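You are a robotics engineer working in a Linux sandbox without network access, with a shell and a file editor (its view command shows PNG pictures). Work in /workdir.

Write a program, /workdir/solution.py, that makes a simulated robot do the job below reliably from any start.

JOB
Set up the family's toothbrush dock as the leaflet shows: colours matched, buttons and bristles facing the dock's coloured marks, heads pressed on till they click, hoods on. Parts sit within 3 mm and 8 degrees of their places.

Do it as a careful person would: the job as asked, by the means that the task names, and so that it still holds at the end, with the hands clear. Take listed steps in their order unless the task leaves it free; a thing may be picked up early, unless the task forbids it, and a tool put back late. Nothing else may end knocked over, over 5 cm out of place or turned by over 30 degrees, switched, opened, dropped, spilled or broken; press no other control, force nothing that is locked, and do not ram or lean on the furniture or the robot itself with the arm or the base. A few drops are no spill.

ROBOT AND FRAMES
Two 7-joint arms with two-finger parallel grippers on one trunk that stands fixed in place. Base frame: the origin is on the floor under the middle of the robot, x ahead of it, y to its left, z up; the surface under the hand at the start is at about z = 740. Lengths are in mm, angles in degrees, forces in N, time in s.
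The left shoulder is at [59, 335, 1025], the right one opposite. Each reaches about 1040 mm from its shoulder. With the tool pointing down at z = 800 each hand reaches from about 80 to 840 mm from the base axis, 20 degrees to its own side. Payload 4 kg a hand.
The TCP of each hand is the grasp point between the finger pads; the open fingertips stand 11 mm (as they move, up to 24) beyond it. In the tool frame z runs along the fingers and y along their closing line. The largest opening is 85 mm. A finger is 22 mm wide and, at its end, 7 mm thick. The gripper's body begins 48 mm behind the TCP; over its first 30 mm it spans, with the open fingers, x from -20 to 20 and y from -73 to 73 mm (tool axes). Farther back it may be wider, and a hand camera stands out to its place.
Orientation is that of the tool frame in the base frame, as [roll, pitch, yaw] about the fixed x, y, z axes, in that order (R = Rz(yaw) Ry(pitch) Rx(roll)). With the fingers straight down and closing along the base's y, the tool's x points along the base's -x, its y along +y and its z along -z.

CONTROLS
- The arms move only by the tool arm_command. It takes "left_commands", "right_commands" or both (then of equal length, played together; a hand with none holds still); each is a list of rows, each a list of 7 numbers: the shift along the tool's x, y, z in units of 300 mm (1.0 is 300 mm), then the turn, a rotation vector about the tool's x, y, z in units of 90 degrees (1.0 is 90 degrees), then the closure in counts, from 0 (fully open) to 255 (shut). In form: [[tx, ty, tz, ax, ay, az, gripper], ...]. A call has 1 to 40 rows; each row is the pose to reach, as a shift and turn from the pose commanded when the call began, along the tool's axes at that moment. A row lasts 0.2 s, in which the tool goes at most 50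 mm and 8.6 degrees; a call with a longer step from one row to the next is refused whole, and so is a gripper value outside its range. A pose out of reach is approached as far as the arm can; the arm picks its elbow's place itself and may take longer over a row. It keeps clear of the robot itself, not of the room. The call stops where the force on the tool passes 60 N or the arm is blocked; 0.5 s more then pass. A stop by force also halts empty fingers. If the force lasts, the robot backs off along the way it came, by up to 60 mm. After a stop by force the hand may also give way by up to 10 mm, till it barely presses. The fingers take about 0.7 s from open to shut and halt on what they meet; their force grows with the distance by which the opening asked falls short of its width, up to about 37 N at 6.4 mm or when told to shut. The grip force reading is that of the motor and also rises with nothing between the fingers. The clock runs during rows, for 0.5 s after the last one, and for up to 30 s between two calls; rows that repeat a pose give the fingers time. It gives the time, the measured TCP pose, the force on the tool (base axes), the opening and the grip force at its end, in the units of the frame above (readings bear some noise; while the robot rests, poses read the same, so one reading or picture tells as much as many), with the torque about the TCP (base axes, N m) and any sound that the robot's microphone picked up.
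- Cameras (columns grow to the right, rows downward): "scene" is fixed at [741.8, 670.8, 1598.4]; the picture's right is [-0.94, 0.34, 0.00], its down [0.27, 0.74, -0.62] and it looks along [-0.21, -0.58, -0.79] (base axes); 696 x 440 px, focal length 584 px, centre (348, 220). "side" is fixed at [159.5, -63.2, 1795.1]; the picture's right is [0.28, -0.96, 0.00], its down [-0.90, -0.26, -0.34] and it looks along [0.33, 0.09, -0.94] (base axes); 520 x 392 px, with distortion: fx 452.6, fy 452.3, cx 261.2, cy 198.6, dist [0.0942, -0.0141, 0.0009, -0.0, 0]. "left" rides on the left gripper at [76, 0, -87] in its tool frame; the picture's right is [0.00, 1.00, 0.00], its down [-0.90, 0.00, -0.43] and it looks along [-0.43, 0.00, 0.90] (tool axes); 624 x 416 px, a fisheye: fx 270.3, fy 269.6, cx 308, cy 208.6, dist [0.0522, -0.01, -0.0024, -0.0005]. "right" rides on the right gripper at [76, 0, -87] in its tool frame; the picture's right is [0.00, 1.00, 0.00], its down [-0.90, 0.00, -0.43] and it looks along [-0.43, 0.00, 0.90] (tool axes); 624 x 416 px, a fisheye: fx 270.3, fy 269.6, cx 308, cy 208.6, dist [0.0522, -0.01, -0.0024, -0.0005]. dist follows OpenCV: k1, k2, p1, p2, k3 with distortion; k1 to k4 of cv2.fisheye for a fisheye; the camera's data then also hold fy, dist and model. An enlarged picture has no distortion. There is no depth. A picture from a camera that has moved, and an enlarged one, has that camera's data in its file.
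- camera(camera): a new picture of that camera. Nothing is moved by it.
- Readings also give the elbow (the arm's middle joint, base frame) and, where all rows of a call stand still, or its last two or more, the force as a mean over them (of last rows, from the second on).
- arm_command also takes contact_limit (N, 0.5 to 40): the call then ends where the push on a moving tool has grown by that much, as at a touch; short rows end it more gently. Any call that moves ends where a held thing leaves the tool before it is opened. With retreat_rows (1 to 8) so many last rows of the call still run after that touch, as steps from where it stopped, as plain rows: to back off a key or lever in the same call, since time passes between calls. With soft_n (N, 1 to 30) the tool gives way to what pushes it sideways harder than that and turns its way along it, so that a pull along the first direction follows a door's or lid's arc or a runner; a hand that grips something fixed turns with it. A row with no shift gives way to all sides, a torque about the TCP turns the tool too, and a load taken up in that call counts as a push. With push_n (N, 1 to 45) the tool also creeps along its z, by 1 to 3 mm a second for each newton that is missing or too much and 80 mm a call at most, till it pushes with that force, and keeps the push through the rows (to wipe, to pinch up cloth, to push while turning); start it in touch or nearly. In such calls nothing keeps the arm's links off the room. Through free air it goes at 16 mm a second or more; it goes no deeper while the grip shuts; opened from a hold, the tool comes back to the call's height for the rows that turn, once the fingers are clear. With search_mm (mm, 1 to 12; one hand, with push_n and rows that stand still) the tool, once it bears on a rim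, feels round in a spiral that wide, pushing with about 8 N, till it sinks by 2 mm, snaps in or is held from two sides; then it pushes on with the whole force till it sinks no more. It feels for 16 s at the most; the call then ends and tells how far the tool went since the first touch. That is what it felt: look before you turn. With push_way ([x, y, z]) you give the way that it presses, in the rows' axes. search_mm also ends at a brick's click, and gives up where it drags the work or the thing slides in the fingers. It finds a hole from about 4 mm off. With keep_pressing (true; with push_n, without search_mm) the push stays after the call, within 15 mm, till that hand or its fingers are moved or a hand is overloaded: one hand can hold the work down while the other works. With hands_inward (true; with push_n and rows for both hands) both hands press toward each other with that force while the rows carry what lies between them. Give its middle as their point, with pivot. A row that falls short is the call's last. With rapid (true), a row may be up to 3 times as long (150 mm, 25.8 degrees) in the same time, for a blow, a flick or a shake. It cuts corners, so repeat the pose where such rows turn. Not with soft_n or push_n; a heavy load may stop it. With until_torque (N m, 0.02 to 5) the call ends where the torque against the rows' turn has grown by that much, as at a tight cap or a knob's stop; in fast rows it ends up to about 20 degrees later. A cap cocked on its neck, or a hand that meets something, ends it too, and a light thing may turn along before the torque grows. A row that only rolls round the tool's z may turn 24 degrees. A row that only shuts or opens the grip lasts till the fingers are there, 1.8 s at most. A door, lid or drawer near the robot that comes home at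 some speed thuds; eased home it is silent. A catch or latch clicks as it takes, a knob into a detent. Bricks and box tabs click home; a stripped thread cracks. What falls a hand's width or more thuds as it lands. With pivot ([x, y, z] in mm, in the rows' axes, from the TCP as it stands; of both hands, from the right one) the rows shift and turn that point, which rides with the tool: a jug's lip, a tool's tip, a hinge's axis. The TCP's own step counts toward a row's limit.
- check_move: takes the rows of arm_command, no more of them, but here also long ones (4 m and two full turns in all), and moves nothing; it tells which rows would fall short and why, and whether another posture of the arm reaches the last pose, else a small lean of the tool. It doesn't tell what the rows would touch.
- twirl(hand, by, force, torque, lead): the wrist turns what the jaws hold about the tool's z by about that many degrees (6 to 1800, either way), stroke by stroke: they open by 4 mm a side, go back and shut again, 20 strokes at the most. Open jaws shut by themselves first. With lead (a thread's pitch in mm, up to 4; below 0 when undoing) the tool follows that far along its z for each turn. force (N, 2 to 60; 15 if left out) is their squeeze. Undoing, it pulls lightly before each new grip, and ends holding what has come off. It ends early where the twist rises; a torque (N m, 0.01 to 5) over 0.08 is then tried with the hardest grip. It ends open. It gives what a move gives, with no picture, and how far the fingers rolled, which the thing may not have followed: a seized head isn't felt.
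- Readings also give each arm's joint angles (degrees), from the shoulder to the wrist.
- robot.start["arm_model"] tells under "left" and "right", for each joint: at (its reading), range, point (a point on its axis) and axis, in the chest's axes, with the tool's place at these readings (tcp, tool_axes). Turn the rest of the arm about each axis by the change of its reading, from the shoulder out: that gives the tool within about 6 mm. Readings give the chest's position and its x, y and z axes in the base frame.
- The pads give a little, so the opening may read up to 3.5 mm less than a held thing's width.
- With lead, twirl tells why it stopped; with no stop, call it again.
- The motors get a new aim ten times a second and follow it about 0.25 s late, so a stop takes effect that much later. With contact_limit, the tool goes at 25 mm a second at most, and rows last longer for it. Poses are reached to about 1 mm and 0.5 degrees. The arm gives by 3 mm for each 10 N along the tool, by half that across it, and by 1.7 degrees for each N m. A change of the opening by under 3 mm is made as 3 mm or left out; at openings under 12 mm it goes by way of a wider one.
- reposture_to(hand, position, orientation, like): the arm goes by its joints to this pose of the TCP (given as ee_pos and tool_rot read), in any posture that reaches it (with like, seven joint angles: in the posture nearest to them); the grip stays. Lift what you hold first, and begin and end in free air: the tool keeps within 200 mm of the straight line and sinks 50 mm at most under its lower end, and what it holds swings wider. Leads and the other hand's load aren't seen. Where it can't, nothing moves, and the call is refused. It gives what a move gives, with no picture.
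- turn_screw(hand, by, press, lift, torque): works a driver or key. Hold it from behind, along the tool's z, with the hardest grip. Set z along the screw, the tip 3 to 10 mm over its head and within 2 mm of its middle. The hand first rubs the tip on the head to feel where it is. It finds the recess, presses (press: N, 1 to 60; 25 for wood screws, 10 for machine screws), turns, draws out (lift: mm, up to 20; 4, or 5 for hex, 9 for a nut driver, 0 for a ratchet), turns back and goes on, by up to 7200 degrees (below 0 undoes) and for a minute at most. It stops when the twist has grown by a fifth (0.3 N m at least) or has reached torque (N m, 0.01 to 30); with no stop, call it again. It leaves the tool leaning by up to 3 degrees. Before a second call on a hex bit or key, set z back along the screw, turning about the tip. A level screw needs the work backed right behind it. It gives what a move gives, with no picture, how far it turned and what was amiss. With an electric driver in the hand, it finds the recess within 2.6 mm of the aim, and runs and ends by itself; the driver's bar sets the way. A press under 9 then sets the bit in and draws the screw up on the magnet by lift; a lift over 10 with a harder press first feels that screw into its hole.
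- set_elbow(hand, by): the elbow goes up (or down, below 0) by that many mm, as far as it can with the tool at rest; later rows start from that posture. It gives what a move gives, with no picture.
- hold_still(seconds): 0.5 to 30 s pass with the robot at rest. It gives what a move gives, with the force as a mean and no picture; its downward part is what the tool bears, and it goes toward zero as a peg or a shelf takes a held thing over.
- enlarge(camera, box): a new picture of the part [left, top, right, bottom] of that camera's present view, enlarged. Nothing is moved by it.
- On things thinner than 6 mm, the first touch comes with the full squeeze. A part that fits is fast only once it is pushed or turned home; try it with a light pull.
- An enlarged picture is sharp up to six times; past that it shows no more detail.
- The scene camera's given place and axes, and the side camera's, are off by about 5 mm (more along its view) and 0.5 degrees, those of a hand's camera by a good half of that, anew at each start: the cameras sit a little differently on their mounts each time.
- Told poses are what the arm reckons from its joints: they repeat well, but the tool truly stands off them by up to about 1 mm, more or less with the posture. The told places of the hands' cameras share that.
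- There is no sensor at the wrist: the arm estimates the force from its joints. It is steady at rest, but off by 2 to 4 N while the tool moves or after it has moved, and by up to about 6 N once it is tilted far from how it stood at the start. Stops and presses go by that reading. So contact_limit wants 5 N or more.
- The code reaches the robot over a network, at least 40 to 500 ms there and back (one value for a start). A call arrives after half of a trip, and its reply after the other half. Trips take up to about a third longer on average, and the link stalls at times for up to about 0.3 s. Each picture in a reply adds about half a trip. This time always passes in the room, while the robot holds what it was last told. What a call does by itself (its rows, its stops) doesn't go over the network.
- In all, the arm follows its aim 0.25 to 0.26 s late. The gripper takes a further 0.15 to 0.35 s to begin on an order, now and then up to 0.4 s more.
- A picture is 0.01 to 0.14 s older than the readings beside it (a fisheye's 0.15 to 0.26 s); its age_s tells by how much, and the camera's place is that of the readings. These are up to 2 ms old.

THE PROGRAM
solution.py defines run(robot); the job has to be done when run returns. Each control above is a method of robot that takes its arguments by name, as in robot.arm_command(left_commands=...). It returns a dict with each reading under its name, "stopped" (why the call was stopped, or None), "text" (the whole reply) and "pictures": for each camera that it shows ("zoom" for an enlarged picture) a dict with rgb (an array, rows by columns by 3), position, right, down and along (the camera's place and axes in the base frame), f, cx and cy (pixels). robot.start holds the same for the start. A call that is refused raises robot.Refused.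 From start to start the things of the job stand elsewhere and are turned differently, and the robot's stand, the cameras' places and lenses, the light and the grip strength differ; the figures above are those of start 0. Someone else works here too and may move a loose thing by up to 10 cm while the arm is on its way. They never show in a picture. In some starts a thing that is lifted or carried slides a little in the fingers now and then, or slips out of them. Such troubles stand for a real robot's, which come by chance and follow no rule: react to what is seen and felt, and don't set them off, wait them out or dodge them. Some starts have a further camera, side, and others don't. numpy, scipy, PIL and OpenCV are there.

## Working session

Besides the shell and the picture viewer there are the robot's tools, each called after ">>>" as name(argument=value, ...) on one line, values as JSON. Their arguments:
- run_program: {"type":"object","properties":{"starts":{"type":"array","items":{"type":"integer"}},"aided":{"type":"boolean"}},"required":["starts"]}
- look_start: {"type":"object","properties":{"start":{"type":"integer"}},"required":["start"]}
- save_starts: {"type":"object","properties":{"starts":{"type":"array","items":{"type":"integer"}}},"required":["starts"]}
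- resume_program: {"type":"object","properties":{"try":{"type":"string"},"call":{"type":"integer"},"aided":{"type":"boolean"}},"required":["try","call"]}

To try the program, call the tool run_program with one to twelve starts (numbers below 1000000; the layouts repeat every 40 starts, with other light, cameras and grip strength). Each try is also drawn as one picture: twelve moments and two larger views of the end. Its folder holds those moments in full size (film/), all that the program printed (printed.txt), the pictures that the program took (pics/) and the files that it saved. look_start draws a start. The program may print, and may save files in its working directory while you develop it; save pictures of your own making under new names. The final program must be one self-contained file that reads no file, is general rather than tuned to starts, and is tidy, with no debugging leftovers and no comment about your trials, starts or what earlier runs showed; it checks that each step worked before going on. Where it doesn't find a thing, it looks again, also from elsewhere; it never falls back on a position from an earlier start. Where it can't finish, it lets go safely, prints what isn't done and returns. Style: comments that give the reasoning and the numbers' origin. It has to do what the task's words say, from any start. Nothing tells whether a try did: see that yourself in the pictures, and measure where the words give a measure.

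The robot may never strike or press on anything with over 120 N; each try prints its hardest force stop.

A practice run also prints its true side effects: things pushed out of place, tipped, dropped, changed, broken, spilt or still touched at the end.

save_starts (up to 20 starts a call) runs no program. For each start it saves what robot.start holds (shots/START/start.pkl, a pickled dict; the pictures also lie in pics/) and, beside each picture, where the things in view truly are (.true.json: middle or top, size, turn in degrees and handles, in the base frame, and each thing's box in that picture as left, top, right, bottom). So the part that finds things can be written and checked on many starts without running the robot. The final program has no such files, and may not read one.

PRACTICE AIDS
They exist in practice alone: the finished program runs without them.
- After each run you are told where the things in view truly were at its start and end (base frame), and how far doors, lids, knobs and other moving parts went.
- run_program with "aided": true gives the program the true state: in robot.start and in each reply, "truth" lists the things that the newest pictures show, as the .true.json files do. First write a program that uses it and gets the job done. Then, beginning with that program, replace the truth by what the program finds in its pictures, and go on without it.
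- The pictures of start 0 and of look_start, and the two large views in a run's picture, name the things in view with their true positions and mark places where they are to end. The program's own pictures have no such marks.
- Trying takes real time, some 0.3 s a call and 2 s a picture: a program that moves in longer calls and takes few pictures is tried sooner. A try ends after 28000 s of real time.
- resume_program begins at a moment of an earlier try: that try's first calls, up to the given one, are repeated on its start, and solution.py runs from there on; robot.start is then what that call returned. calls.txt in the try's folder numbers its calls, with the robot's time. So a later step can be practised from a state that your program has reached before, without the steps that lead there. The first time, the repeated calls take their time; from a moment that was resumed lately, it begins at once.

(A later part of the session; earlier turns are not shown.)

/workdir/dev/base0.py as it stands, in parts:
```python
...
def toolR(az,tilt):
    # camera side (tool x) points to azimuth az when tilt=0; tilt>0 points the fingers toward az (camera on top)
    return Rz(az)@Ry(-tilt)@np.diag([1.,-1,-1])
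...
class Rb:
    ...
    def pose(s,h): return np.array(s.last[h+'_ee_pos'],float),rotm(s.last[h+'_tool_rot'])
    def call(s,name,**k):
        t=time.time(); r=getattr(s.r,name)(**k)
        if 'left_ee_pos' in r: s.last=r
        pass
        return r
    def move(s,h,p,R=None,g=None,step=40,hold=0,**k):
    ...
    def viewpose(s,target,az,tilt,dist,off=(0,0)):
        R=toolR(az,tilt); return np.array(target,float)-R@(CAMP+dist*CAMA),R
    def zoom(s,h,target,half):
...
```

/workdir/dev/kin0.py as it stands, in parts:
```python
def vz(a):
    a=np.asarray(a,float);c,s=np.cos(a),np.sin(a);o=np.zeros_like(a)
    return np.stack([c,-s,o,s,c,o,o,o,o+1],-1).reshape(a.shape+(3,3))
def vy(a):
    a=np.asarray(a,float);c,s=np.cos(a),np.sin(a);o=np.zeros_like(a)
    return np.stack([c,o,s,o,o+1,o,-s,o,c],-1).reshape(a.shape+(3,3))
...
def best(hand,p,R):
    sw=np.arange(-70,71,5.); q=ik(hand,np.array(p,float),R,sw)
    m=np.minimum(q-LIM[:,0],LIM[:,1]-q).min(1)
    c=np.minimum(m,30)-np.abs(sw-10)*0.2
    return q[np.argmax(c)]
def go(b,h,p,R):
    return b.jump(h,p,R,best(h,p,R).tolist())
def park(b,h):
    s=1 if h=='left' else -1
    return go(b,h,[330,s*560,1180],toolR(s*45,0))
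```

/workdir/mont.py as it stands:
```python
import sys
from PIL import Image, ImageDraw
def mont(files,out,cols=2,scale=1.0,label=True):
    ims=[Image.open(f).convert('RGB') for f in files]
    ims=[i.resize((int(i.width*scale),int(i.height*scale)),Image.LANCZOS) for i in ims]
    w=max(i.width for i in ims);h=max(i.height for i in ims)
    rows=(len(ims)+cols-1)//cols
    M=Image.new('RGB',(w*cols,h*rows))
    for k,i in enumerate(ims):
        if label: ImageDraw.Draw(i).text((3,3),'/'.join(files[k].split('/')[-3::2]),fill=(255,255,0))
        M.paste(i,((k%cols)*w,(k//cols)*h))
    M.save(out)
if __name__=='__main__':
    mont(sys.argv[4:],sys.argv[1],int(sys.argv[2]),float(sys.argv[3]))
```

View /tmp/a.png

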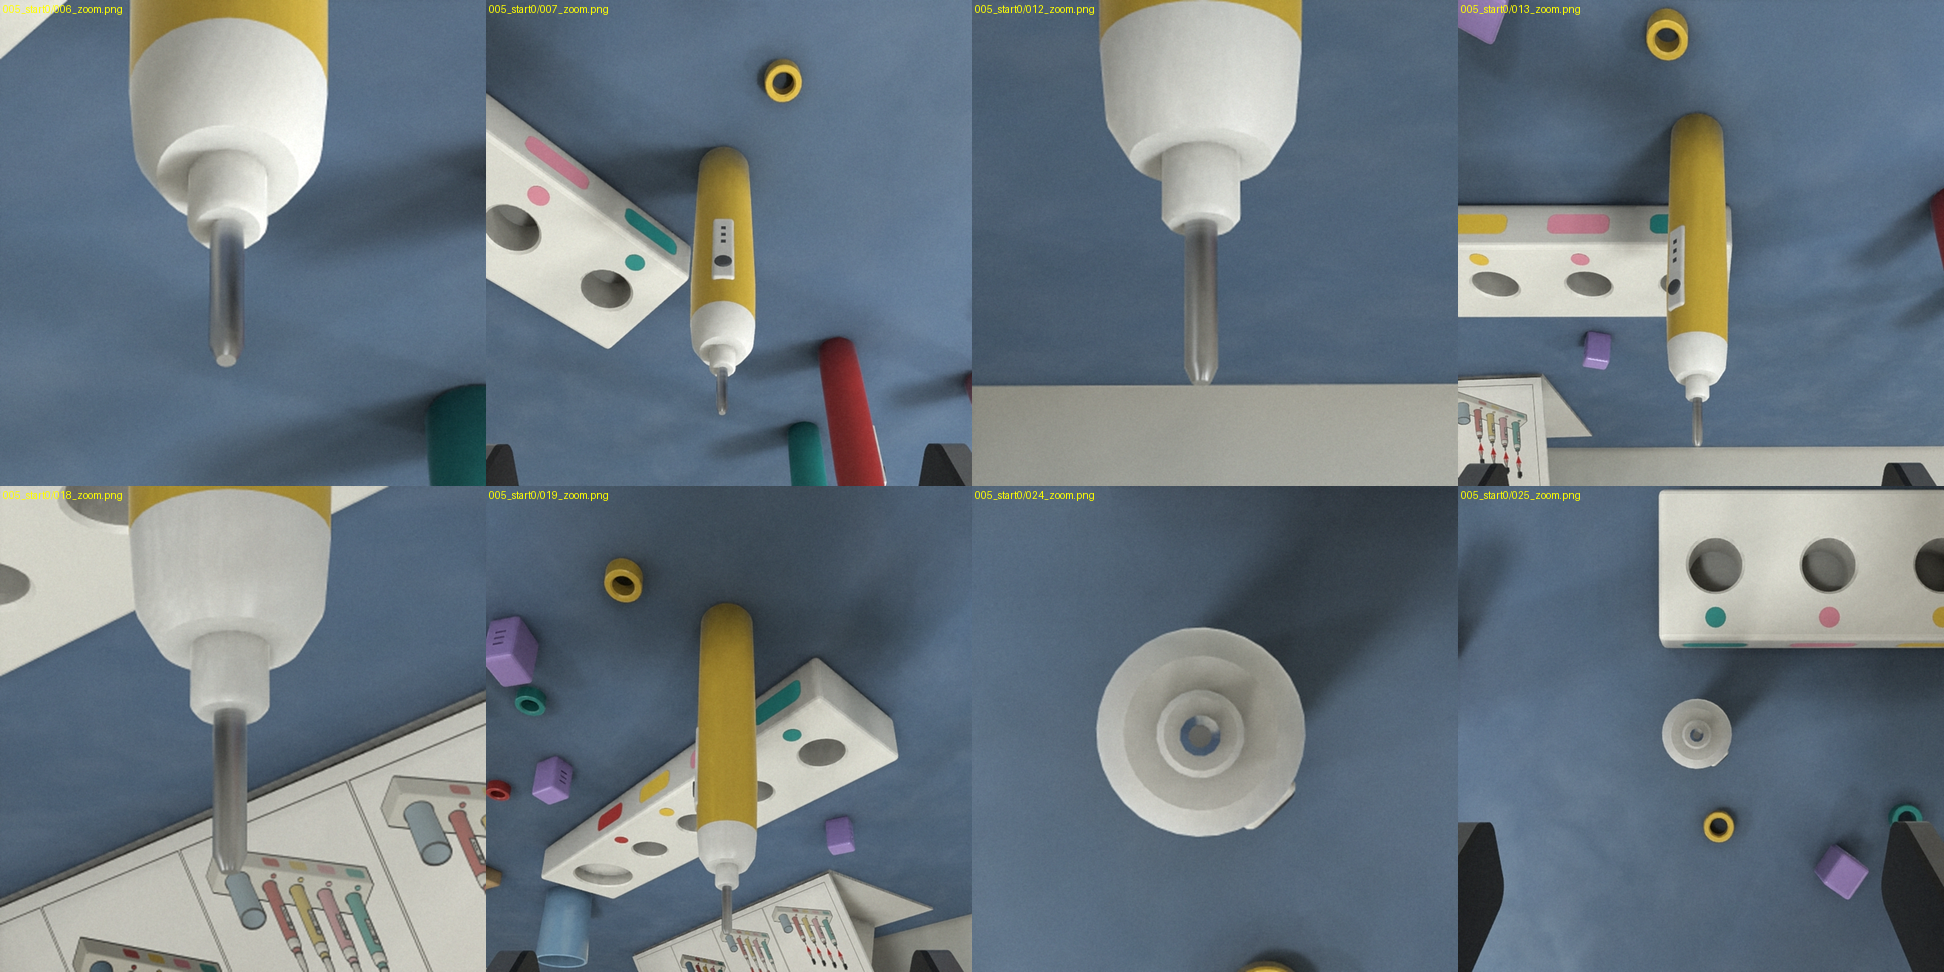

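View /tmp/b.png

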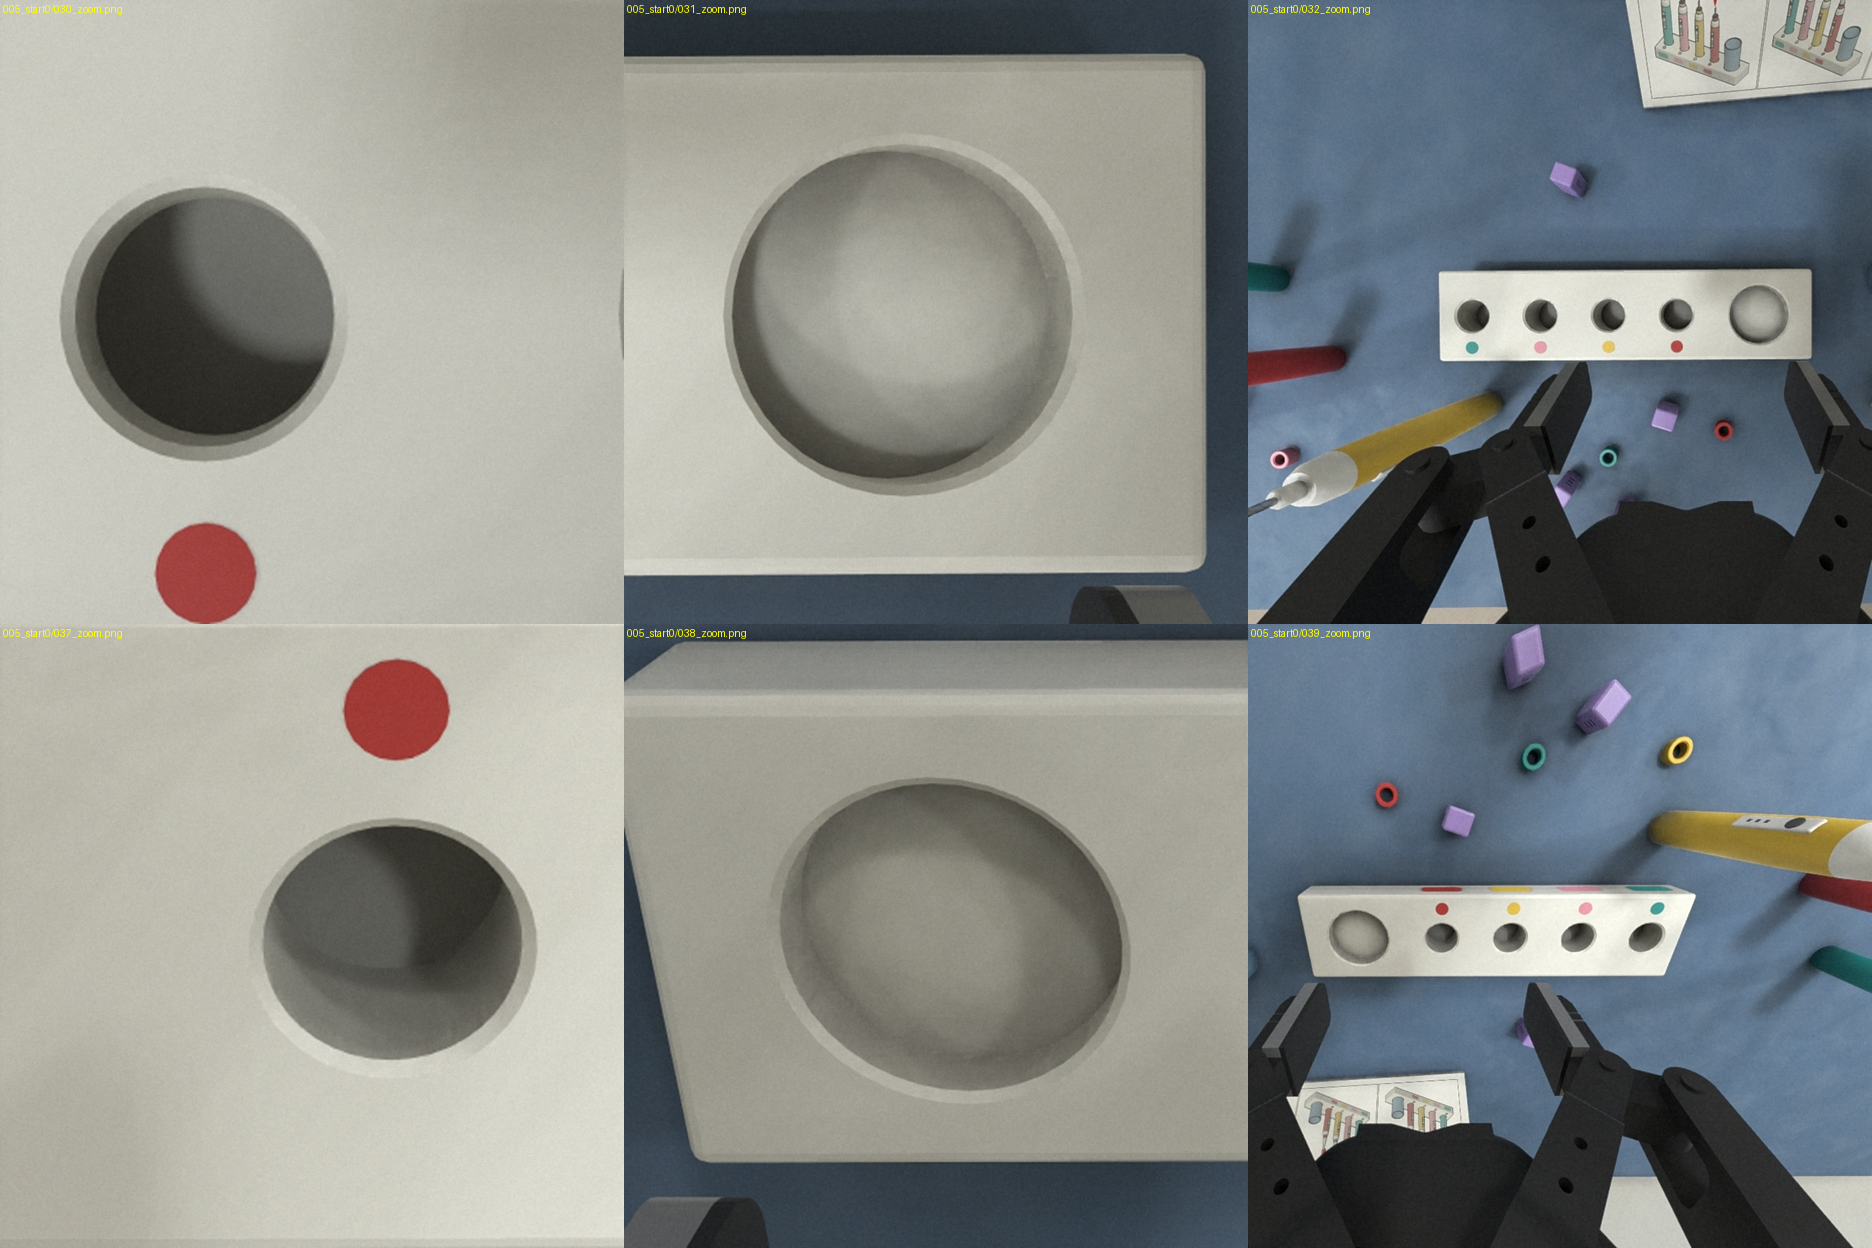

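```bash
cd /workdir; ls runs dev; cat dev/base0.py dev/kin0.py > solution.py; cat >> solution.py <<'EOF'
def run(robot):
    b=Rb(robot)
    go(b,'left',[550,260,1050],toolR(0,0))
    T=np.array([550,260,1150.])
    p,R=b.viewpose(T,90,75,420)
    print(p,best('right',p,R))
    go(b,'right',p,R); b.zoom('right',T,170)
    go(b,'left',[550,260,1050],toolR(90,0)); b.zoom('right',T,170)
    b.move('left',[550,260,1050],g=200,hold=4); b.zoom('right',T-[0,0,60],80)
    go(b,'left',[550,260,1050],toolR(0,0)); b.zoom('right',T-[0,0,60],80)
    go(b,'left',[550,260,1050],toolR(-90,0)); b.zoom('right',T,170)
    for g in (0,50,100,150,170,190,210,220,230,255):
        b.move('left',[550,260,1050],g=g,hold=4)
    b.call('camera',camera='left')
    p,R=b.pose('left')
    for i in range(10):
        r=b.call('arm_command',left_commands=[[0.3/300,0,0,0,0,0,255]]*2)
        q=b.call('camera',camera='left')['pictures']['left']
        print(r['left_ee_pos'],r['left_tool_rot'],q['position'],q['along'])
EOF
```

```text
dev:
base0.py
kin0.py

runs:
002_start0
003_start6
004_start0
005_start0
```

>>> run_program(starts=[0], aided=true)

```text
start 0: the program ran to its end; ended at 77 s after 42 calls; force stops 0; side effects: none; picture: runs/006_start0/film.png
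truly, at the start (base frame, mm): toothbrush dock middle [569.0, 56.0, 757.0], turned -90.0 degrees; rinsing beaker middle [606.0, -204.0, 780.0], turned -8.0 degrees; teal toothbrush handle middle [608.0, 408.0, 825.0], turned -39.0 degrees; teal collar ring middle [430.0, 80.0, 744.0], turned 89.0 degrees; bristle hood middle [697.0, 112.0, 754.0], turned 159.0 degrees; pink toothbrush handle middle [473.0, 458.0, 825.0], turned -162.0 degrees; pink collar ring middle [431.0, 399.0, 744.0], turned 122.0 degrees; bristle hood middle [376.0, 62.0, 754.0], turned -71.0 degrees; yellow toothbrush handle middle [481.0, 201.0, 825.0], turned -47.0 degrees; yellow collar ring middle [426.0, 188.0, 744.0], turned 1.0 degrees; bristle hood middle [474.0, 23.0, 754.0], turned 162.0 degrees; red toothbrush handle middle [528.0, 354.0, 825.0], turned -134.0 degrees; red collar ring middle [455.0, -33.0, 744.0], turned 20.0 degrees; bristle hood middle [403.0, 120.0, 754.0], turned 55.0 degrees; toothbrush head middle [490.0, -211.0, 793.0], turned -109.0 degrees; toothbrush head middle [474.0, -258.0, 793.0], turned -109.0 degrees
truly, at the end (base frame, mm): toothbrush dock middle [569.0, 56.0, 757.0], turned -90.0 degrees; rinsing beaker middle [606.0, -204.0, 780.0], turned -8.0 degrees; teal toothbrush handle middle [608.0, 408.0, 825.0], turned -39.0 degrees; teal collar ring middle [430.0, 80.0, 744.0], turned 89.0 degrees; bristle hood middle [697.0, 112.0, 754.0], turned 159.0 degrees; pink toothbrush handle middle [473.0, 458.0, 825.0], turned -162.0 degrees; pink collar ring middle [431.0, 399.0, 744.0], turned 122.0 degrees; bristle hood middle [376.0, 62.0, 754.0], turned -71.0 degrees; yellow toothbrush handle middle [481.0, 201.0, 825.0], turned -47.0 degrees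; yellow collar ring middle [426.0, 188.0, 744.0], turned 1.0 degrees; bristle hood middle [474.0, 23.0, 754.0], turned 162.0 degrees; red toothbrush handle middle [528.0, 354.0, 825.0], turned -134.0 degrees; red collar ring middle [455.0, -33.0, 744.0], turned 20.0 degrees; bristle hood middle [403.0, 120.0, 754.0], turned 55.0 degrees; toothbrush head middle [490.0, -211.0, 793.0], turned -109.0 degrees; toothbrush head middle [474.0, -258.0, 793.0], turned -109.0 degrees
 zoom [199, 99, 418, 317] [ 549.5  -59.9 1422.8]
   err [ 0.1 -0.1 -0.3] [0. 0. 0.] [-1.3, 26.8, -15.5, 71.8, 6.9, 82.1, -103.3] F [-0.6, 1.3, -0.7] w 18.5 0.1
   zoom [262, 188, 355, 282] [ 549.5  -59.9 1422.8]
   err [ 0.3 -0.1 -0.2] [0.1 0.1 0.2] [-2.4, 27.3, -17.7, 71.5, 8.2, 82.6, -14.7]
   zoom [262, 188, 355, 282] [ 549.5  -59.9 1422.8]
   err [ 0.2 -0.2  0.1] [ 0.1 -0.3 -0. ] [-3.9, 27.3, -20.2, 71.8, 9.3, 82.3, 74.5]
   zoom [199, 99, 418, 317] [ 549.5  -59.9 1422.8]
   err [-0.5  0.2 -0.3] [-0.  -0.   0.1] [-4.0, 27.2, -20.2, 72.1, 9.3, 82.1, 74.5] F [0.8, -0.1, 1.3] w 85.1 0.1
   err [ 0.4 -0.1 -0.3] [0. 0. 0.] [-3.9, 27.3, -20.2, 71.9, 9.4, 82.2, 74.5] F [0.0, 0.4, 1.4] w 69.3 0.1
   err [ 0.4 -0.2  0.8] [0. 0. 0.] [-3.9, 27.3, -20.2, 71.7, 9.3, 82.4, 74.5] F [-0.2, 0.5, 1.2] w 51.9 0.2
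   err [-0.6  0.  -0.3] [0. 0. 0.] [-4.0, 27.1, -20.2, 72.1, 9.3, 82.1, 74.5] F [-0.2, 0.8, 0.8] w 35.2 0.1
   err [ 0.2 -0.1 -0.5] [-0.   0.1  0. ] [-3.9, 27.3, -20.2, 71.9, 9.3, 82.2, 74.5] F [-0.2, 0.5, 0.2] w 27.9 0.1
   err [-0.2 -0.1  0.8] [0. 0. 0.] [-3.9, 27.2, -20.2, 71.8, 9.3, 82.4, 74.5] F [0.3, 0.6, -0.2] w 22.0 0.0
   err [-0.3  0.  -0.3] [0. 0. 0.] [-3.9, 27.2, -20.2, 71.9, 9.3, 82.2, 74.5] F [-0.1, 0.6, 0.5] w 15.2 0.2
   err [-0.3  0.  -0.3] [0. 0. 0.] [-3.9, 27.2, -20.2, 71.9, 9.3, 82.2, 74.5] F [-0.1, 0.6, 0.3] w 12.1 0.1
   err [ 1.2  0.6 -0.1] [0. 0. 0.] [-4.0, 27.4, -20.2, 71.7, 9.4, 82.3, 74.6] F [-0.3, 0.2, 0.1] w 7.9 0.1
   err [-0.3  0.1 -0.2] [0. 0. 0.] [-3.9, 27.2, -20.2, 71.9, 9.3, 82.2, 74.5] F [0.4, 0.1, 0.1] w 0.0 28.1
[549.7, 260.1, 1049.8] [-179.8, 0.1, -89.9] [ 549.3  183.5 1136.4] [ 0.0022  0.4308 -0.9024]
[549.4, 259.3, 1050.8] [-179.8, 0.1, -89.9] [ 548.7  182.6 1137.3] [ 0.0026  0.4307 -0.9025]
[549.4, 259.4, 1050.7] [-179.8, 0.1, -89.9] [ 548.7  182.6 1137.3] [ 0.0025  0.4307 -0.9025]
[549.4, 259.4, 1050.7] [-179.8, 0.1, -89.9] [ 548.7  182.6 1137.3] [ 0.0025  0.4307 -0.9025]
[549.0, 258.2, 1050.7] [-179.8, 0.1, -89.9] [ 548.4  181.6 1137.2] [ 0.0026  0.431  -0.9023]
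[549.1, 258.2, 1050.8] [-179.8, 0.1, -89.9] [ 548.4  181.6 1137.2] [ 0.0024  0.431  -0.9023]
[549.1, 258.2, 1050.8] [-179.8, 0.1, -89.9] [ 548.4  181.6 1137.2] [ 0.0024  0.431  -0.9023]
[549.4, 257.7, 1049.9] [-179.8, 0.1, -89.9] [ 549.   181.3 1136.5] [ 0.0022  0.4307 -0.9025]
[549.3, 257.7, 1050.1] [-179.8, 0.1, -89.9] [ 549.   181.2 1136.5] [ 0.0024  0.4308 -0.9025]
[549.0, 256.8, 1050.2] [-179.8, 0.1, -89.9] [ 548.5  180.3 1136.6] [ 0.0023  0.431  -0.9023]
```

```bash
cd /workdir; d=$(ls -d runs/* | tail -1); echo $d; cut -c1-220 $d/printed.txt | tail -42; f=($(ls $d/pics/*zoom.png)); python3 mont.py /tmp/c.png 3 1 ${f[@]:0:6} $(ls $d/pics/*left.png | tail -1)
```

```text
runs/006_start0
   err [ 0.   0.2 -0.1] [-0.1  0.  -0.3] [-2.3, 27.1, -17.1, 71.6, 7.7, 82.4, -13.8]
[ 550.            4.71663813 1326.47545113] [ -6.4755811   25.5586723  -18.53078697  65.24509052 -66.82388931
  80.14991121  86.95452972]
   err [ 0.3  -0.62  0.22] [0.1  0.1  0.19] [-7.5, 26.6, -20.3, 64.3, -65.8, 80.0, 86.6]
   zoom [199, 99, 417, 317] [ 549.6  -60.  1422.7]
   err [ 0.1 -0.3 -0.2] [-0.1 -0.1 -0.2] [-1.3, 26.8, -15.5, 71.8, 6.9, 82.1, -103.4]
   zoom [199, 99, 418, 317] [ 549.5  -59.9 1422.8]
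   err [ 0.1 -0.1 -0.3] [0. 0. 0.] [-1.3, 26.8, -15.5, 71.8, 6.9, 82.1, -103.3] F [-0.6, 1.3, -0.7] w 18.5 0.1
   zoom [262, 188, 355, 282] [ 549.5  -59.9 1422.8]
   err [ 0.3 -0.1 -0.2] [0.1 0.1 0.2] [-2.4, 27.3, -17.7, 71.5, 8.2, 82.6, -14.7]
   zoom [262, 188, 355, 282] [ 549.5  -59.9 1422.8]
   err [ 0.2 -0.2  0.1] [ 0.1 -0.3 -0. ] [-3.9, 27.3, -20.2, 71.8, 9.3, 82.3, 74.5]
   zoom [199, 99, 418, 317] [ 549.5  -59.9 1422.8]
   err [-0.5  0.2 -0.3] [-0.  -0.   0.1] [-4.0, 27.2, -20.2, 72.1, 9.3, 82.1, 74.5] F [0.8, -0.1, 1.3] w 85.1 0.1
   err [ 0.4 -0.1 -0.3] [0. 0. 0.] [-3.9, 27.3, -20.2, 71.9, 9.4, 82.2, 74.5] F [0.0, 0.4, 1.4] w 69.3 0.1
   err [ 0.4 -0.2  0.8] [0. 0. 0.] [-3.9, 27.3, -20.2, 71.7, 9.3, 82.4, 74.5] F [-0.2, 0.5, 1.2] w 51.9 0.2
   err [-0.6  0.  -0.3] [0. 0. 0.] [-4.0, 27.1, -20.2, 72.1, 9.3, 82.1, 74.5] F [-0.2, 0.8, 0.8] w 35.2 0.1
   err [ 0.2 -0.1 -0.5] [-0.   0.1  0. ] [-3.9, 27.3, -20.2, 71.9, 9.3, 82.2, 74.5] F [-0.2, 0.5, 0.2] w 27.9 0.1
   err [-0.2 -0.1  0.8] [0. 0. 0.] [-3.9, 27.2, -20.2, 71.8, 9.3, 82.4, 74.5] F [0.3, 0.6, -0.2] w 22.0 0.0
   err [-0.3  0.  -0.3] [0. 0. 0.] [-3.9, 27.2, -20.2, 71.9, 9.3, 82.2, 74.5] F [-0.1, 0.6, 0.5] w 15.2 0.2
   err [-0.3  0.  -0.3] [0. 0. 0.] [-3.9, 27.2, -20.2, 71.9, 9.3, 82.2, 74.5] F [-0.1, 0.6, 0.3] w 12.1 0.1
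   err [ 1.2  0.6 -0.1] [0. 0. 0.] [-4.0, 27.4, -20.2, 71.7, 9.4, 82.3, 74.6] F [-0.3, 0.2, 0.1] w 7.9 0.1
   err [-0.3  0.1 -0.2] [0. 0. 0.] [-3.9, 27.2, -20.2, 71.9, 9.3, 82.2, 74.5] F [0.4, 0.1, 0.1] w 0.0 28.1
[549.7, 260.1, 1049.8] [-179.8, 0.1, -89.9] [ 549.3  183.5 1136.4] [ 0.0022  0.4308 -0.9024]
[549.4, 259.3, 1050.8] [-179.8, 0.1, -89.9] [ 548.7  182.6 1137.3] [ 0.0026  0.4307 -0.9025]
[549.4, 259.4, 1050.7] [-179.8, 0.1, -89.9] [ 548.7  182.6 1137.3] [ 0.0025  0.4307 -0.9025]
[549.4, 259.4, 1050.7] [-179.8, 0.1, -89.9] [ 548.7  182.6 1137.3] [ 0.0025  0.4307 -0.9025]
[549.0, 258.2, 1050.7] [-179.8, 0.1, -89.9] [ 548.4  181.6 1137.2] [ 0.0026  0.431  -0.9023]
[549.1, 258.2, 1050.8] [-179.8, 0.1, -89.9] [ 548.4  181.6 1137.2] [ 0.0024  0.431  -0.9023]
[549.1, 258.2, 1050.8] [-179.8, 0.1, -89.9] [ 548.4  181.6 1137.2] [ 0.0024  0.431  -0.9023]
[549.4, 257.7, 1049.9] [-179.8, 0.1, -89.9] [ 549.   181.3 1136.5] [ 0.0022  0.4307 -0.9025]
[549.3, 257.7, 1050.1] [-179.8, 0.1, -89.9] [ 549.   181.2 1136.5] [ 0.0024  0.4308 -0.9025]
[549.0, 256.8, 1050.2] [-179.8, 0.1, -89.9] [ 548.5  180.3 1136.6] [ 0.0023  0.431  -0.9023]
```

```bash
cd /workdir; python3 - <<'EOF'
import cv2,glob,json,numpy as np
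fs=sorted(glob.glob('runs/006_start0/pics/*_left.png'))[1:]
ims=[cv2.imread(f,0).astype(np.float32) for f in fs]
m=np.zeros(ims[0].shape,np.uint8); m[20:230,60:560]=1
for f,i in zip(fs,ims):
    W=np.eye(2,3,dtype=np.float32)
    _,W=cv2.findTransformECC(ims[0][20:230,60:560],i[20:230,60:560],W,cv2.MOTION_AFFINE,(3,100,1e-7),None,3)
    c=np.array([250,150,1]); print(f[-12:],np.round(W@c-c[:2],2),np.round((W[0,0]-1)*-380,2),json.load(open(f[:-3]+'json'))['position'])
EOF
```

```text
030_left.png [-0. -0.] -0.0 [549.3, 183.5, 1136.3]
033_left.png [ 0.02 -0.02] 0.01 [549.3, 183.5, 1136.4]
035_left.png [-0.16  0.44] 0.71 [548.7, 182.6, 1137.3]
037_left.png [-0.18  0.45] 0.7 [548.7, 182.6, 1137.3]
040_left.png [-0.19  0.42] 0.7 [548.7, 182.6, 1137.3]
042_left.png [-0.41  1.11] 0.76 [548.4, 181.6, 1137.2]
044_left.png [-0.41  1.12] 0.75 [548.4, 181.6, 1137.2]
047_left.png [-0.4   1.11] 0.76 [548.4, 181.6, 1137.2]
049_left.png [-0.33  1.47] 0.3 [549.0, 181.3, 1136.5]
051_left.png [-0.23  1.51] 0.44 [549.0, 181.2, 1136.5]
054_left.png [-0.44  2.11] 0.47 [548.5, 180.3, 1136.6]
```

View /tmp/c.png

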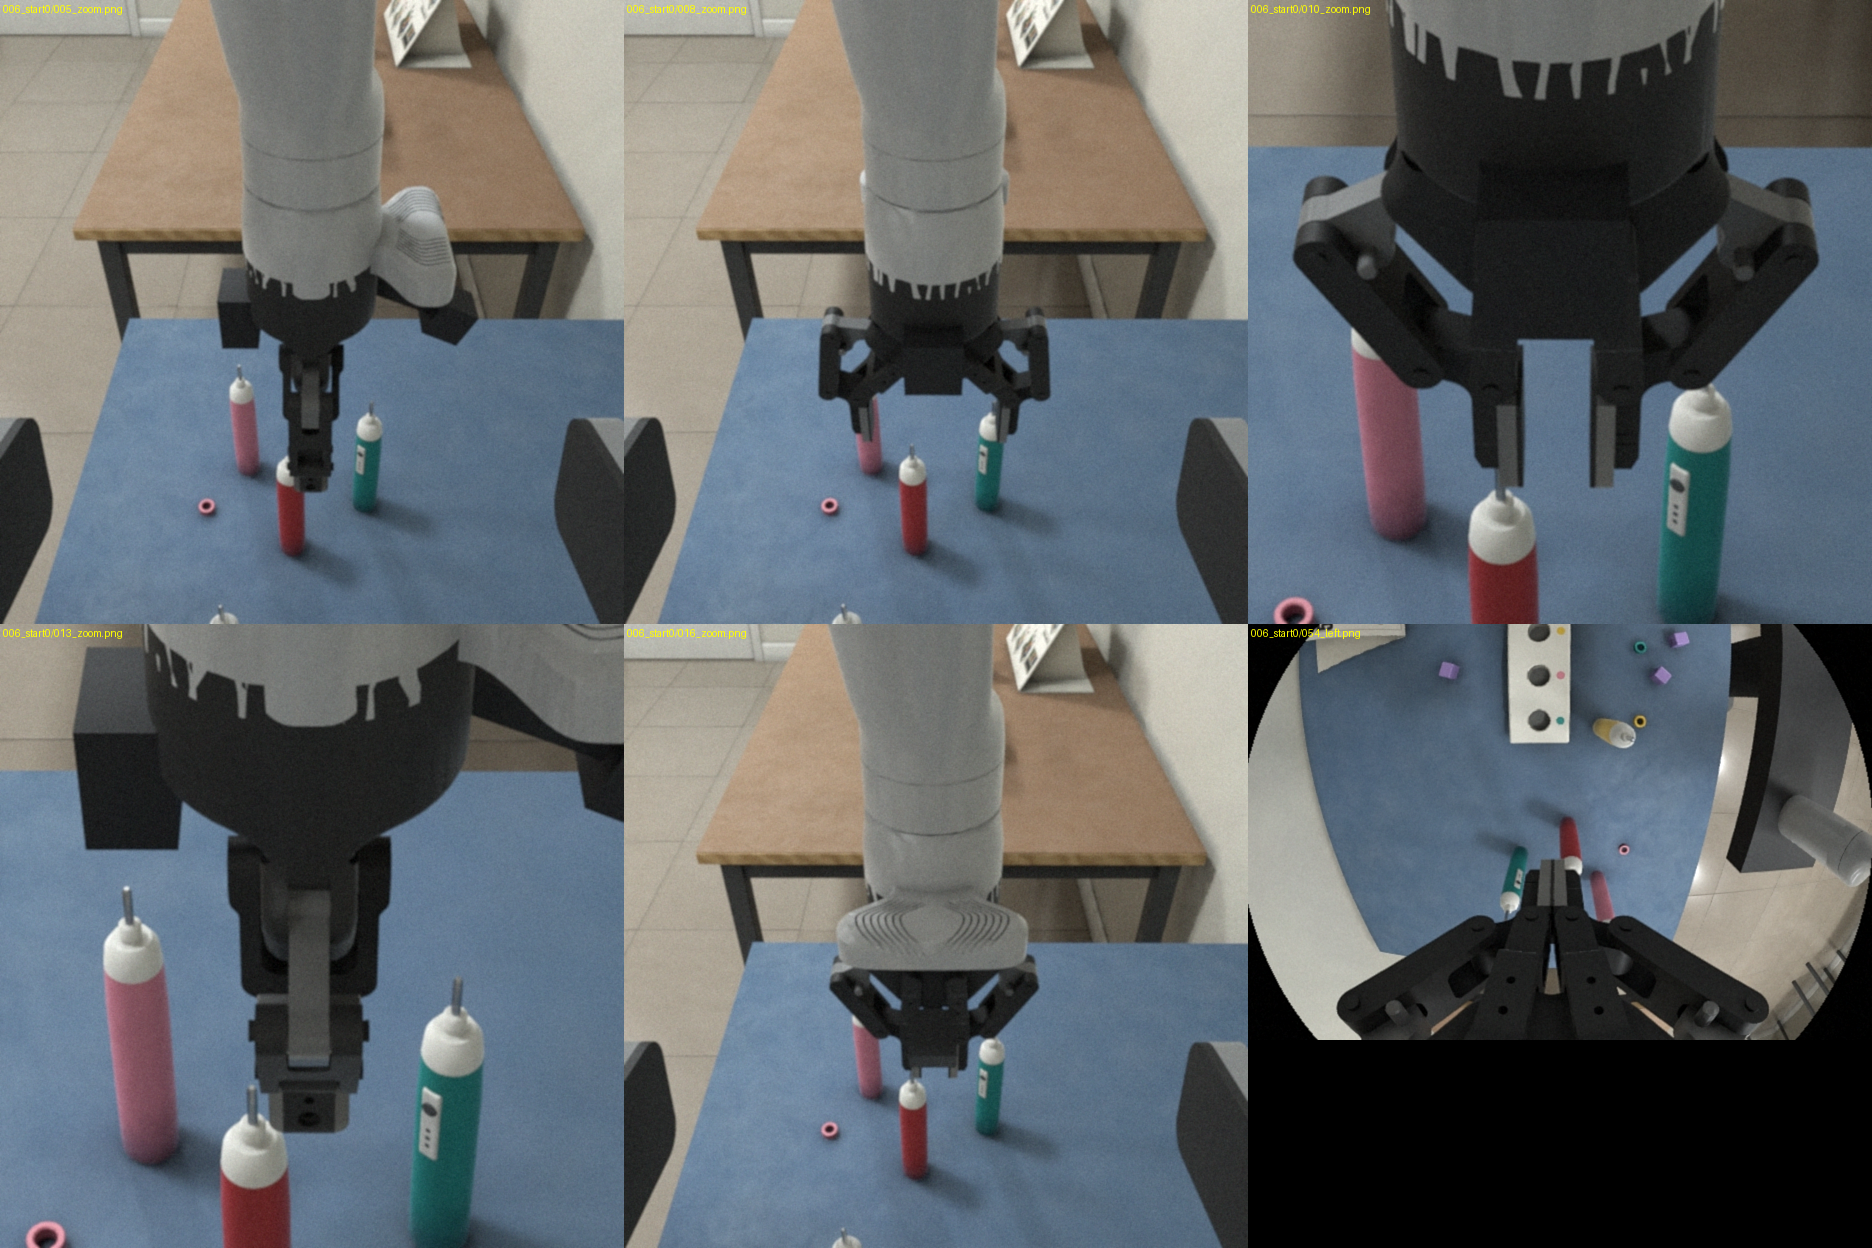

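```bash
cd /workdir
cat dev/base0.py dev/kin0.py > solution.py; cat >> solution.py <<'EOF'
def show(r,h):
    print('     ',r['t'],r['stopped'],r[h+'_ee_pos'],'F',r[h+'_wrist_force'],'M',r[h+'_moment'],'w',r[h+'_grip_width'],r[h+'_grip_force'],[l for l in r['text'].split('\n') if not l.startswith(('left_','right_','chest','t:','left j','right j'))])
def truth(b,word):
    r=b.call('camera',camera='scene')
    print([(t['name'],t['centre'],t['yaw'],t['tilt'],t['foot_top_z']) for t in r['truth'] if word in t['name']])
def pick(b,h,p,R,g0,g1):
    p=np.array(p,float)
    go(b,h,[p[0],p[1],1080],R); b.move(h,p+[0,0,40],R,g=g0); b.move(h,p,R,step=10)
    show(b.move(h,p,R,g=g1,hold=4),h); b.zoom(h,p+R[:,2]*24,30)
    show(b.move(h,p+[0,0,30],R,step=5),h)
    b.move(h,[p[0],p[1],1080],R); b.zoom(h,b.pose(h)[0]+R[:,2]*40,45)
def put(b,h,p,R,above,lim=8):
    p=np.array(p,float)
    go(b,h,[p[0],p[1],1120],R); b.move(h,p+[0,0,above+8],R); b.move(h,p+[0,0,above],R); b.zoom(h,p+[0,0,above]+R[:,2]*40,45)
    show(b.move(h,p,R,step=2,contact_limit=lim),h)
def under(b,h,o):
    s=1 if h=='left' else -1
    R=toolR(-90*s,85); P=np.array([560,s*60,1150.])
    go(b,h,P,R)
    T=P+R[:,2]*50
    p,R2=b.viewpose(T,90*s,110,260); go(b,o,p,R2); b.zoom(o,T,40)
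    go(b,h,P,toolR(-90*s,35)); b.zoom(o,P+toolR(-90*s,35)[:,2]*45,50)
    go(b,h,P,toolR(-90*s,0)); b.zoom(o,P-[0,0,45],50)
    go(b,h,P,toolR(0,0)); b.zoom(o,P-[0,0,45],50)
    park(b,o)
def run(robot):
    b=Rb(robot)
    park(b,'left')
    print('BEAKER')
    pick(b,'right',[606,-204,815],toolR(0,0),0,100)
    put(b,'right',[569,-62,815],toolR(0,0),45)
    show(b.move('right',b.pose('right')[0],g=0,hold=3),'right'); b.move('right',[569,-62,1050]); truth(b,'beaker')
    park(b,'right')
    print('HANDLE')
    pick(b,'left',[481,201,872],toolR(43,0),100,255)
    put(b,'left',[569,71,872],toolR(0,0),42)
    show(b.move('left',b.pose('left')[0],g=130,hold=3),'left'); b.move('left',[569,71,1050]); truth(b,'yellow')
    print('RING')
    pick(b,'left',[426,188,766.5],toolR(-100,0),150,215)
    put(b,'left',[569,71,905],toolR(0,0),45)
    show(b.move('left',b.pose('left')[0],g=170,hold=3),'left'); b.move('left',[569,71,1050]); truth(b,'yellow')
    park(b,'left')
    print('HEAD')
    pick(b,'right',[490,-211,826],toolR(-19,0),170,255)
    under(b,'right','left')
EOF
```

```text
(no output)
```

>>> run_program(starts=[0], aided=true)

```text
start 0: the program crashed; ended at 138 s after 60 calls; force stops 0; side effects: dock head0 is still touched; picture: runs/007_start0/film.png
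truly, at the start (base frame, mm): toothbrush dock middle [569.0, 56.0, 757.0], turned -90.0 degrees; rinsing beaker middle [606.0, -204.0, 780.0], turned -8.0 degrees; teal toothbrush handle middle [608.0, 408.0, 825.0], turned -39.0 degrees; teal collar ring middle [430.0, 80.0, 744.0], turned 89.0 degrees; bristle hood middle [697.0, 112.0, 754.0], turned 159.0 degrees; pink toothbrush handle middle [473.0, 458.0, 825.0], turned -162.0 degrees; pink collar ring middle [431.0, 399.0, 744.0], turned 122.0 degrees; bristle hood middle [376.0, 62.0, 754.0], turned -71.0 degrees; yellow toothbrush handle middle [481.0, 201.0, 825.0], turned -47.0 degrees; yellow collar ring middle [426.0, 188.0, 744.0], turned 1.0 degrees; bristle hood middle [474.0, 23.0, 754.0], turned 162.0 degrees; red toothbrush handle middle [528.0, 354.0, 825.0], turned -134.0 degrees; red collar ring middle [455.0, -33.0, 744.0], turned 20.0 degrees; bristle hood middle [403.0, 120.0, 754.0], turned 55.0 degrees; toothbrush head middle [490.0, -211.0, 793.0], turned -109.0 degrees; toothbrush head middle [474.0, -258.0, 793.0], turned -109.0 degrees
truly, at the end (base frame, mm): toothbrush dock middle [569.0, 56.0, 757.0], turned -90.0 degrees; rinsing beaker middle [569.0, -62.0, 802.0], turned -8.0 degrees; teal toothbrush handle middle [608.0, 408.0, 825.0], turned -39.0 degrees; teal collar ring middle [430.0, 80.0, 744.0], turned 89.0 degrees; bristle hood middle [697.0, 112.0, 754.0], turned 159.0 degrees; pink toothbrush handle middle [473.0, 458.0, 825.0], turned -162.0 degrees; pink collar ring middle [431.0, 399.0, 744.0], turned 122.0 degrees; bristle hood middle [376.0, 62.0, 754.0], turned -71.0 degrees; yellow toothbrush handle middle [570.0, 71.0, 834.0], turned -90.0 degrees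; yellow collar ring middle [569.0, 71.0, 893.0], turned 103.0 degrees; bristle hood middle [474.0, 23.0, 754.0], turned 162.0 degrees; red toothbrush handle middle [528.0, 354.0, 825.0], turned -134.0 degrees; red collar ring middle [455.0, -33.0, 744.0], turned 20.0 degrees; bristle hood middle [403.0, 120.0, 754.0], turned 55.0 degrees; toothbrush head middle [489.0, -212.0, 1047.0], turned -109.0 degrees; toothbrush head middle [474.0, -258.0, 793.0], turned -109.0 degrees
 [0.8, 1.0, -0.4] w 27.9 0.1
      114.3 None [569.1, 70.6, 915.6] F [0.8, 1.0, -0.4] M [-0.02, 0.25, 0.04] w 27.9 0.1 []
   err [-0.3  0.9  0.1] [-0.1  0.  -0.1] [22.1, 38.0, -11.3, 52.1, 7.3, 90.3, -30.9] F [0.6, 1.2, 0.6] w 27.9 0.0
[('yellow toothbrush handle', [570.0, 71.0, 834.0], -90.0, 0, [749.0, 918.0]), ('yellow collar ring', [569.0, 71.0, 893.0], 103.0, 0, [889.0, 897.0])]
   err [ 0.4  0.1 -0.3] [-0.07 -0.21  0.1 ] [-76.1, 9.2, -43.4, 74.5, 6.2, 98.6, -11.1]
HEAD
   err [-0.4  0.1 -0.3] [-0.12  0.25  0.  ] [-0.1, 20.4, -23.1, 77.0, 7.9, 84.5, -41.4]
   err [1.8 0.5 0.1] [-0.16 -0.16 -0.1 ] [3.0, 32.3, -18.4, 101.0, 13.2, 48.8, -46.5] F [-1.8, 1.8, 1.4] w 27.9 0.1
   err [-0.6 -0.7 -0.1] [ 0.25 -0.19 -0.1 ] [2.7, 36.0, -18.3, 104.0, 15.7, 42.2, -48.5] F [-3.0, 1.6, 2.4] w 27.9 0.0
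   err [0.2 1.1 0.4] [-0.13 -0.06  0.4 ] [3.4, 36.2, -18.1, 103.5, 16.0, 42.8, -48.6] F [-2.6, 0.6, 2.4] w 12.1 36.9
      132.0 None [490.2, -209.9, 826.4] F [-2.6, 0.6, 2.4] M [-0.05, -0.43, -0.1] w 12.1 36.9 []
   zoom [250, 190, 370, 310] [ 561.2 -233.8  913.4]
   err [ 0.1 -0.3 -0.3] [-0.09  0.35 -0.1 ] [2.3, 33.5, -19.2, 101.5, 14.1, 47.7, -47.2] F [-2.0, -0.5, -0.1] w 12.1 36.8
      134.6 None [490.1, -211.3, 855.7] F [-2.0, -0.5, -0.1] M [0.16, -0.15, 0.02] w 12.1 36.8 []
   err [-1.  -1.1  0.3] [ 0.25 -0.19  0.  ] [0.7, 19.7, -21.2, 77.6, 6.9, 83.8, -40.5] F [-3.2, 1.1, 1.1] w 12.1 37.0
   zoom [226, 152, 390, 316] [ 559.7 -237.  1167.8]
Traceback (most recent call last):
  File "solution.py", line 129, in run
    under(b,'right','left')
    ~~~~~^^^^^^^^^^^^^^^^^^
  File "solution.py", line 103, in under
    go(b,h,P,R)
    ~~^^^^^^^^^
  File "solution.py", line 81, in go
    return b.jump(h,p,R,best(h,p,R).tolist())
           ~~~~~~^^^^^^^^^^^^^^^^^^^^^^^^^^^^
  File "solution.py", line 35, in jump
    r=s.call('reposture_to',hand=h,position=list(map(float,p)),orientation=rpy(R),**k)
  File "solution.py", line 17, in call
    t=time.time(); r=getattr(s.r,name)(**k)
                     ~~~~~~~~~~~~~~~~~^^^^^
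Refused: it found no way there; nothing moved
```

```bash
cd /workdir; d=$(ls -d runs/* | tail -1); echo $d; grep -v '^   err\|^   zoom' $d/printed.txt | cut -c1-420; f=($(ls $d/pics/*zoom.png)); python3 mont.py /tmp/c.png 5 0.6 ${f[@]}
```

```text
runs/007_start0
BEAKER
      23.6 None [605.8, -203.9, 815.3] F [-3.4, 1.0, 0.2] M [-0.14, -0.45, -0.02] w 55.2 17.9 []
      26.2 None [605.8, -204.1, 845.4] F [-1.8, 0.0, 0.3] M [0.16, -0.24, 0.03] w 55.2 17.8 []
      38.4 stopped in row 15 (right hand): the force on the tool changed by as much as was asked; the commanded pose now lies on the row's line, as far along as the tool got [570.0, -62.0, 837.1] F [-3.3, 1.4, 1.7] M [-0.24, -0.55, 0.05] w 55.2 17.5 ["stopped in row 15 (right hand): the force on the tool changed by as much as was asked; the commanded pose now lies on the row's line, as far along as the tool got"]
      40.6 None [570.0, -62.0, 837.0] F [-3.0, 1.5, 1.2] M [-0.23, -0.53, 0.05] w 85.1 0.1 []
[('rinsing beaker', [569.0, -62.0, 802.0], -8.0, 0, [762.0, 842.0])]
HANDLE
      58.3 None [481.2, 201.2, 871.7] F [-0.3, 1.0, 0.6] M [-0.1, 0.02, -0.09] w 25.5 36.8 []
      61.1 None [481.5, 201.0, 902.9] F [0.4, 1.3, -2.5] M [-0.22, 0.14, -0.09] w 25.5 36.6 []
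      75.1 stopped in row 21 (left hand): the force on the tool changed by as much as was asked; the commanded pose now lies on the row's line, as far along as the tool got [569.7, 71.0, 881.0] F [-0.9, 0.2, 1.7] M [0.0, 0.0, -0.07] w 25.5 37.0 ["stopped in row 21 (left hand): the force on the tool changed by as much as was asked; the commanded pose now lies on the row's line, as far along as the tool got"]
      77.1 None [569.3, 70.9, 881.2] F [-1.2, -0.1, 1.3] M [0.1, -0.13, 0.03] w 41.6 0.0 []
[('yellow toothbrush handle', [570.0, 71.0, 834.0], -90.0, 0, [749.0, 918.0]), ('yellow collar ring', [426.0, 188.0, 744.0], 1.0, 0, [740.0, 748.0])]
RING
      91.6 None [426.2, 187.7, 766.4] F [0.4, 1.8, 0.7] M [-0.18, 0.18, -0.07] w 16.7 17.2 []
      94.4 None [425.8, 187.9, 796.5] F [-1.3, 1.1, -0.4] M [-0.05, -0.01, -0.16] w 16.7 16.7 []
      112.2 stopped in row 22 (left hand): the force on the tool changed by as much as was asked; the commanded pose now lies on the row's line, as far along as the tool got [569.1, 70.7, 915.6] F [0.9, 1.1, 0.3] M [0.0, 0.21, 0.04] w 16.7 17.2 ["stopped in row 22 (left hand): the force on the tool changed by as much as was asked; the commanded pose now lies on the row's line, as far along as the tool got"]
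      114.3 None [569.1, 70.6, 915.6] F [0.8, 1.0, -0.4] M [-0.02, 0.25, 0.04] w 27.9 0.1 []
[('yellow toothbrush handle', [570.0, 71.0, 834.0], -90.0, 0, [749.0, 918.0]), ('yellow collar ring', [569.0, 71.0, 893.0], 103.0, 0, [889.0, 897.0])]
HEAD
      132.0 None [490.2, -209.9, 826.4] F [-2.6, 0.6, 2.4] M [-0.05, -0.43, -0.1] w 12.1 36.9 []
      134.6 None [490.1, -211.3, 855.7] F [-2.0, -0.5, -0.1] M [0.16, -0.15, 0.02] w 12.1 36.8 []
Traceback (most recent call last):
  File "solution.py", line 129, in run
    under(b,'right','left')
    ~~~~~^^^^^^^^^^^^^^^^^^
  File "solution.py", line 103, in under
    go(b,h,P,R)
    ~~^^^^^^^^^
  File "solution.py", line 81, in go
    return b.jump(h,p,R,best(h,p,R).tolist())
           ~~~~~~^^^^^^^^^^^^^^^^^^^^^^^^^^^^
  File "solution.py", line 35, in jump
    r=s.call('reposture_to',hand=h,position=list(map(float,p)),orientation=rpy(R),**k)
  File "solution.py", line 17, in call
    t=time.time(); r=getattr(s.r,name)(**k)
                     ~~~~~~~~~~~~~~~~~^^^^^
Refused: it found no way there; nothing moved
```

```bash
cd /workdir
cat >> dev/kin0.py <<'EOF'
def fk(hand,q):
    q=np.radians(q); S=np.array([60,330,1024.8])
    R2=vz(-q[0])@vy(q[1]); E=S+421*R2[:,2]; R4=R2@vz(q[2])@vy(q[3]); W=E+314.6*R4[:,2]
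    R=R4@vz(q[4])@vy(q[5])@vz(q[6]+np.pi); M=np.diag([1,1 if hand=='left' else -1,1.])
    return M@(W+309.5*R[:,2]),M@R@M
EOF
cat dev/base0.py dev/kin0.py > /tmp/t.py; cat >> /tmp/t.py <<'EOF'
q0=np.array([0.7, 19.7, -21.2, 77.6, 6.9, 83.8, -40.5]); q1=best('right',[560,-60,1150],toolR(90,85)); print(q1.round(1))
for t in np.linspace(0,1,6): print(fk('right',q0+(q1-q0)*t)[0].round(0))
EOF
python3 /tmp/t.py; d=$(ls -d runs/* | tail -1); tail -5 $d/calls.txt
```

```text
[-14.3  37.1 -16.   90.3 -77.3  82.6 125.4]
[ 494. -213. 1079.]
[ 464. -160. 1053.]
[ 451. -109. 1056.]
[ 463.  -70. 1079.]
[ 501.  -51. 1114.]
[ 560.  -60. 1150.]
55 132.0 s arm_command
56 132.3 s enlarge
57 134.6 s arm_command
58 136.8 s arm_command
59 137.1 s enlarge
```

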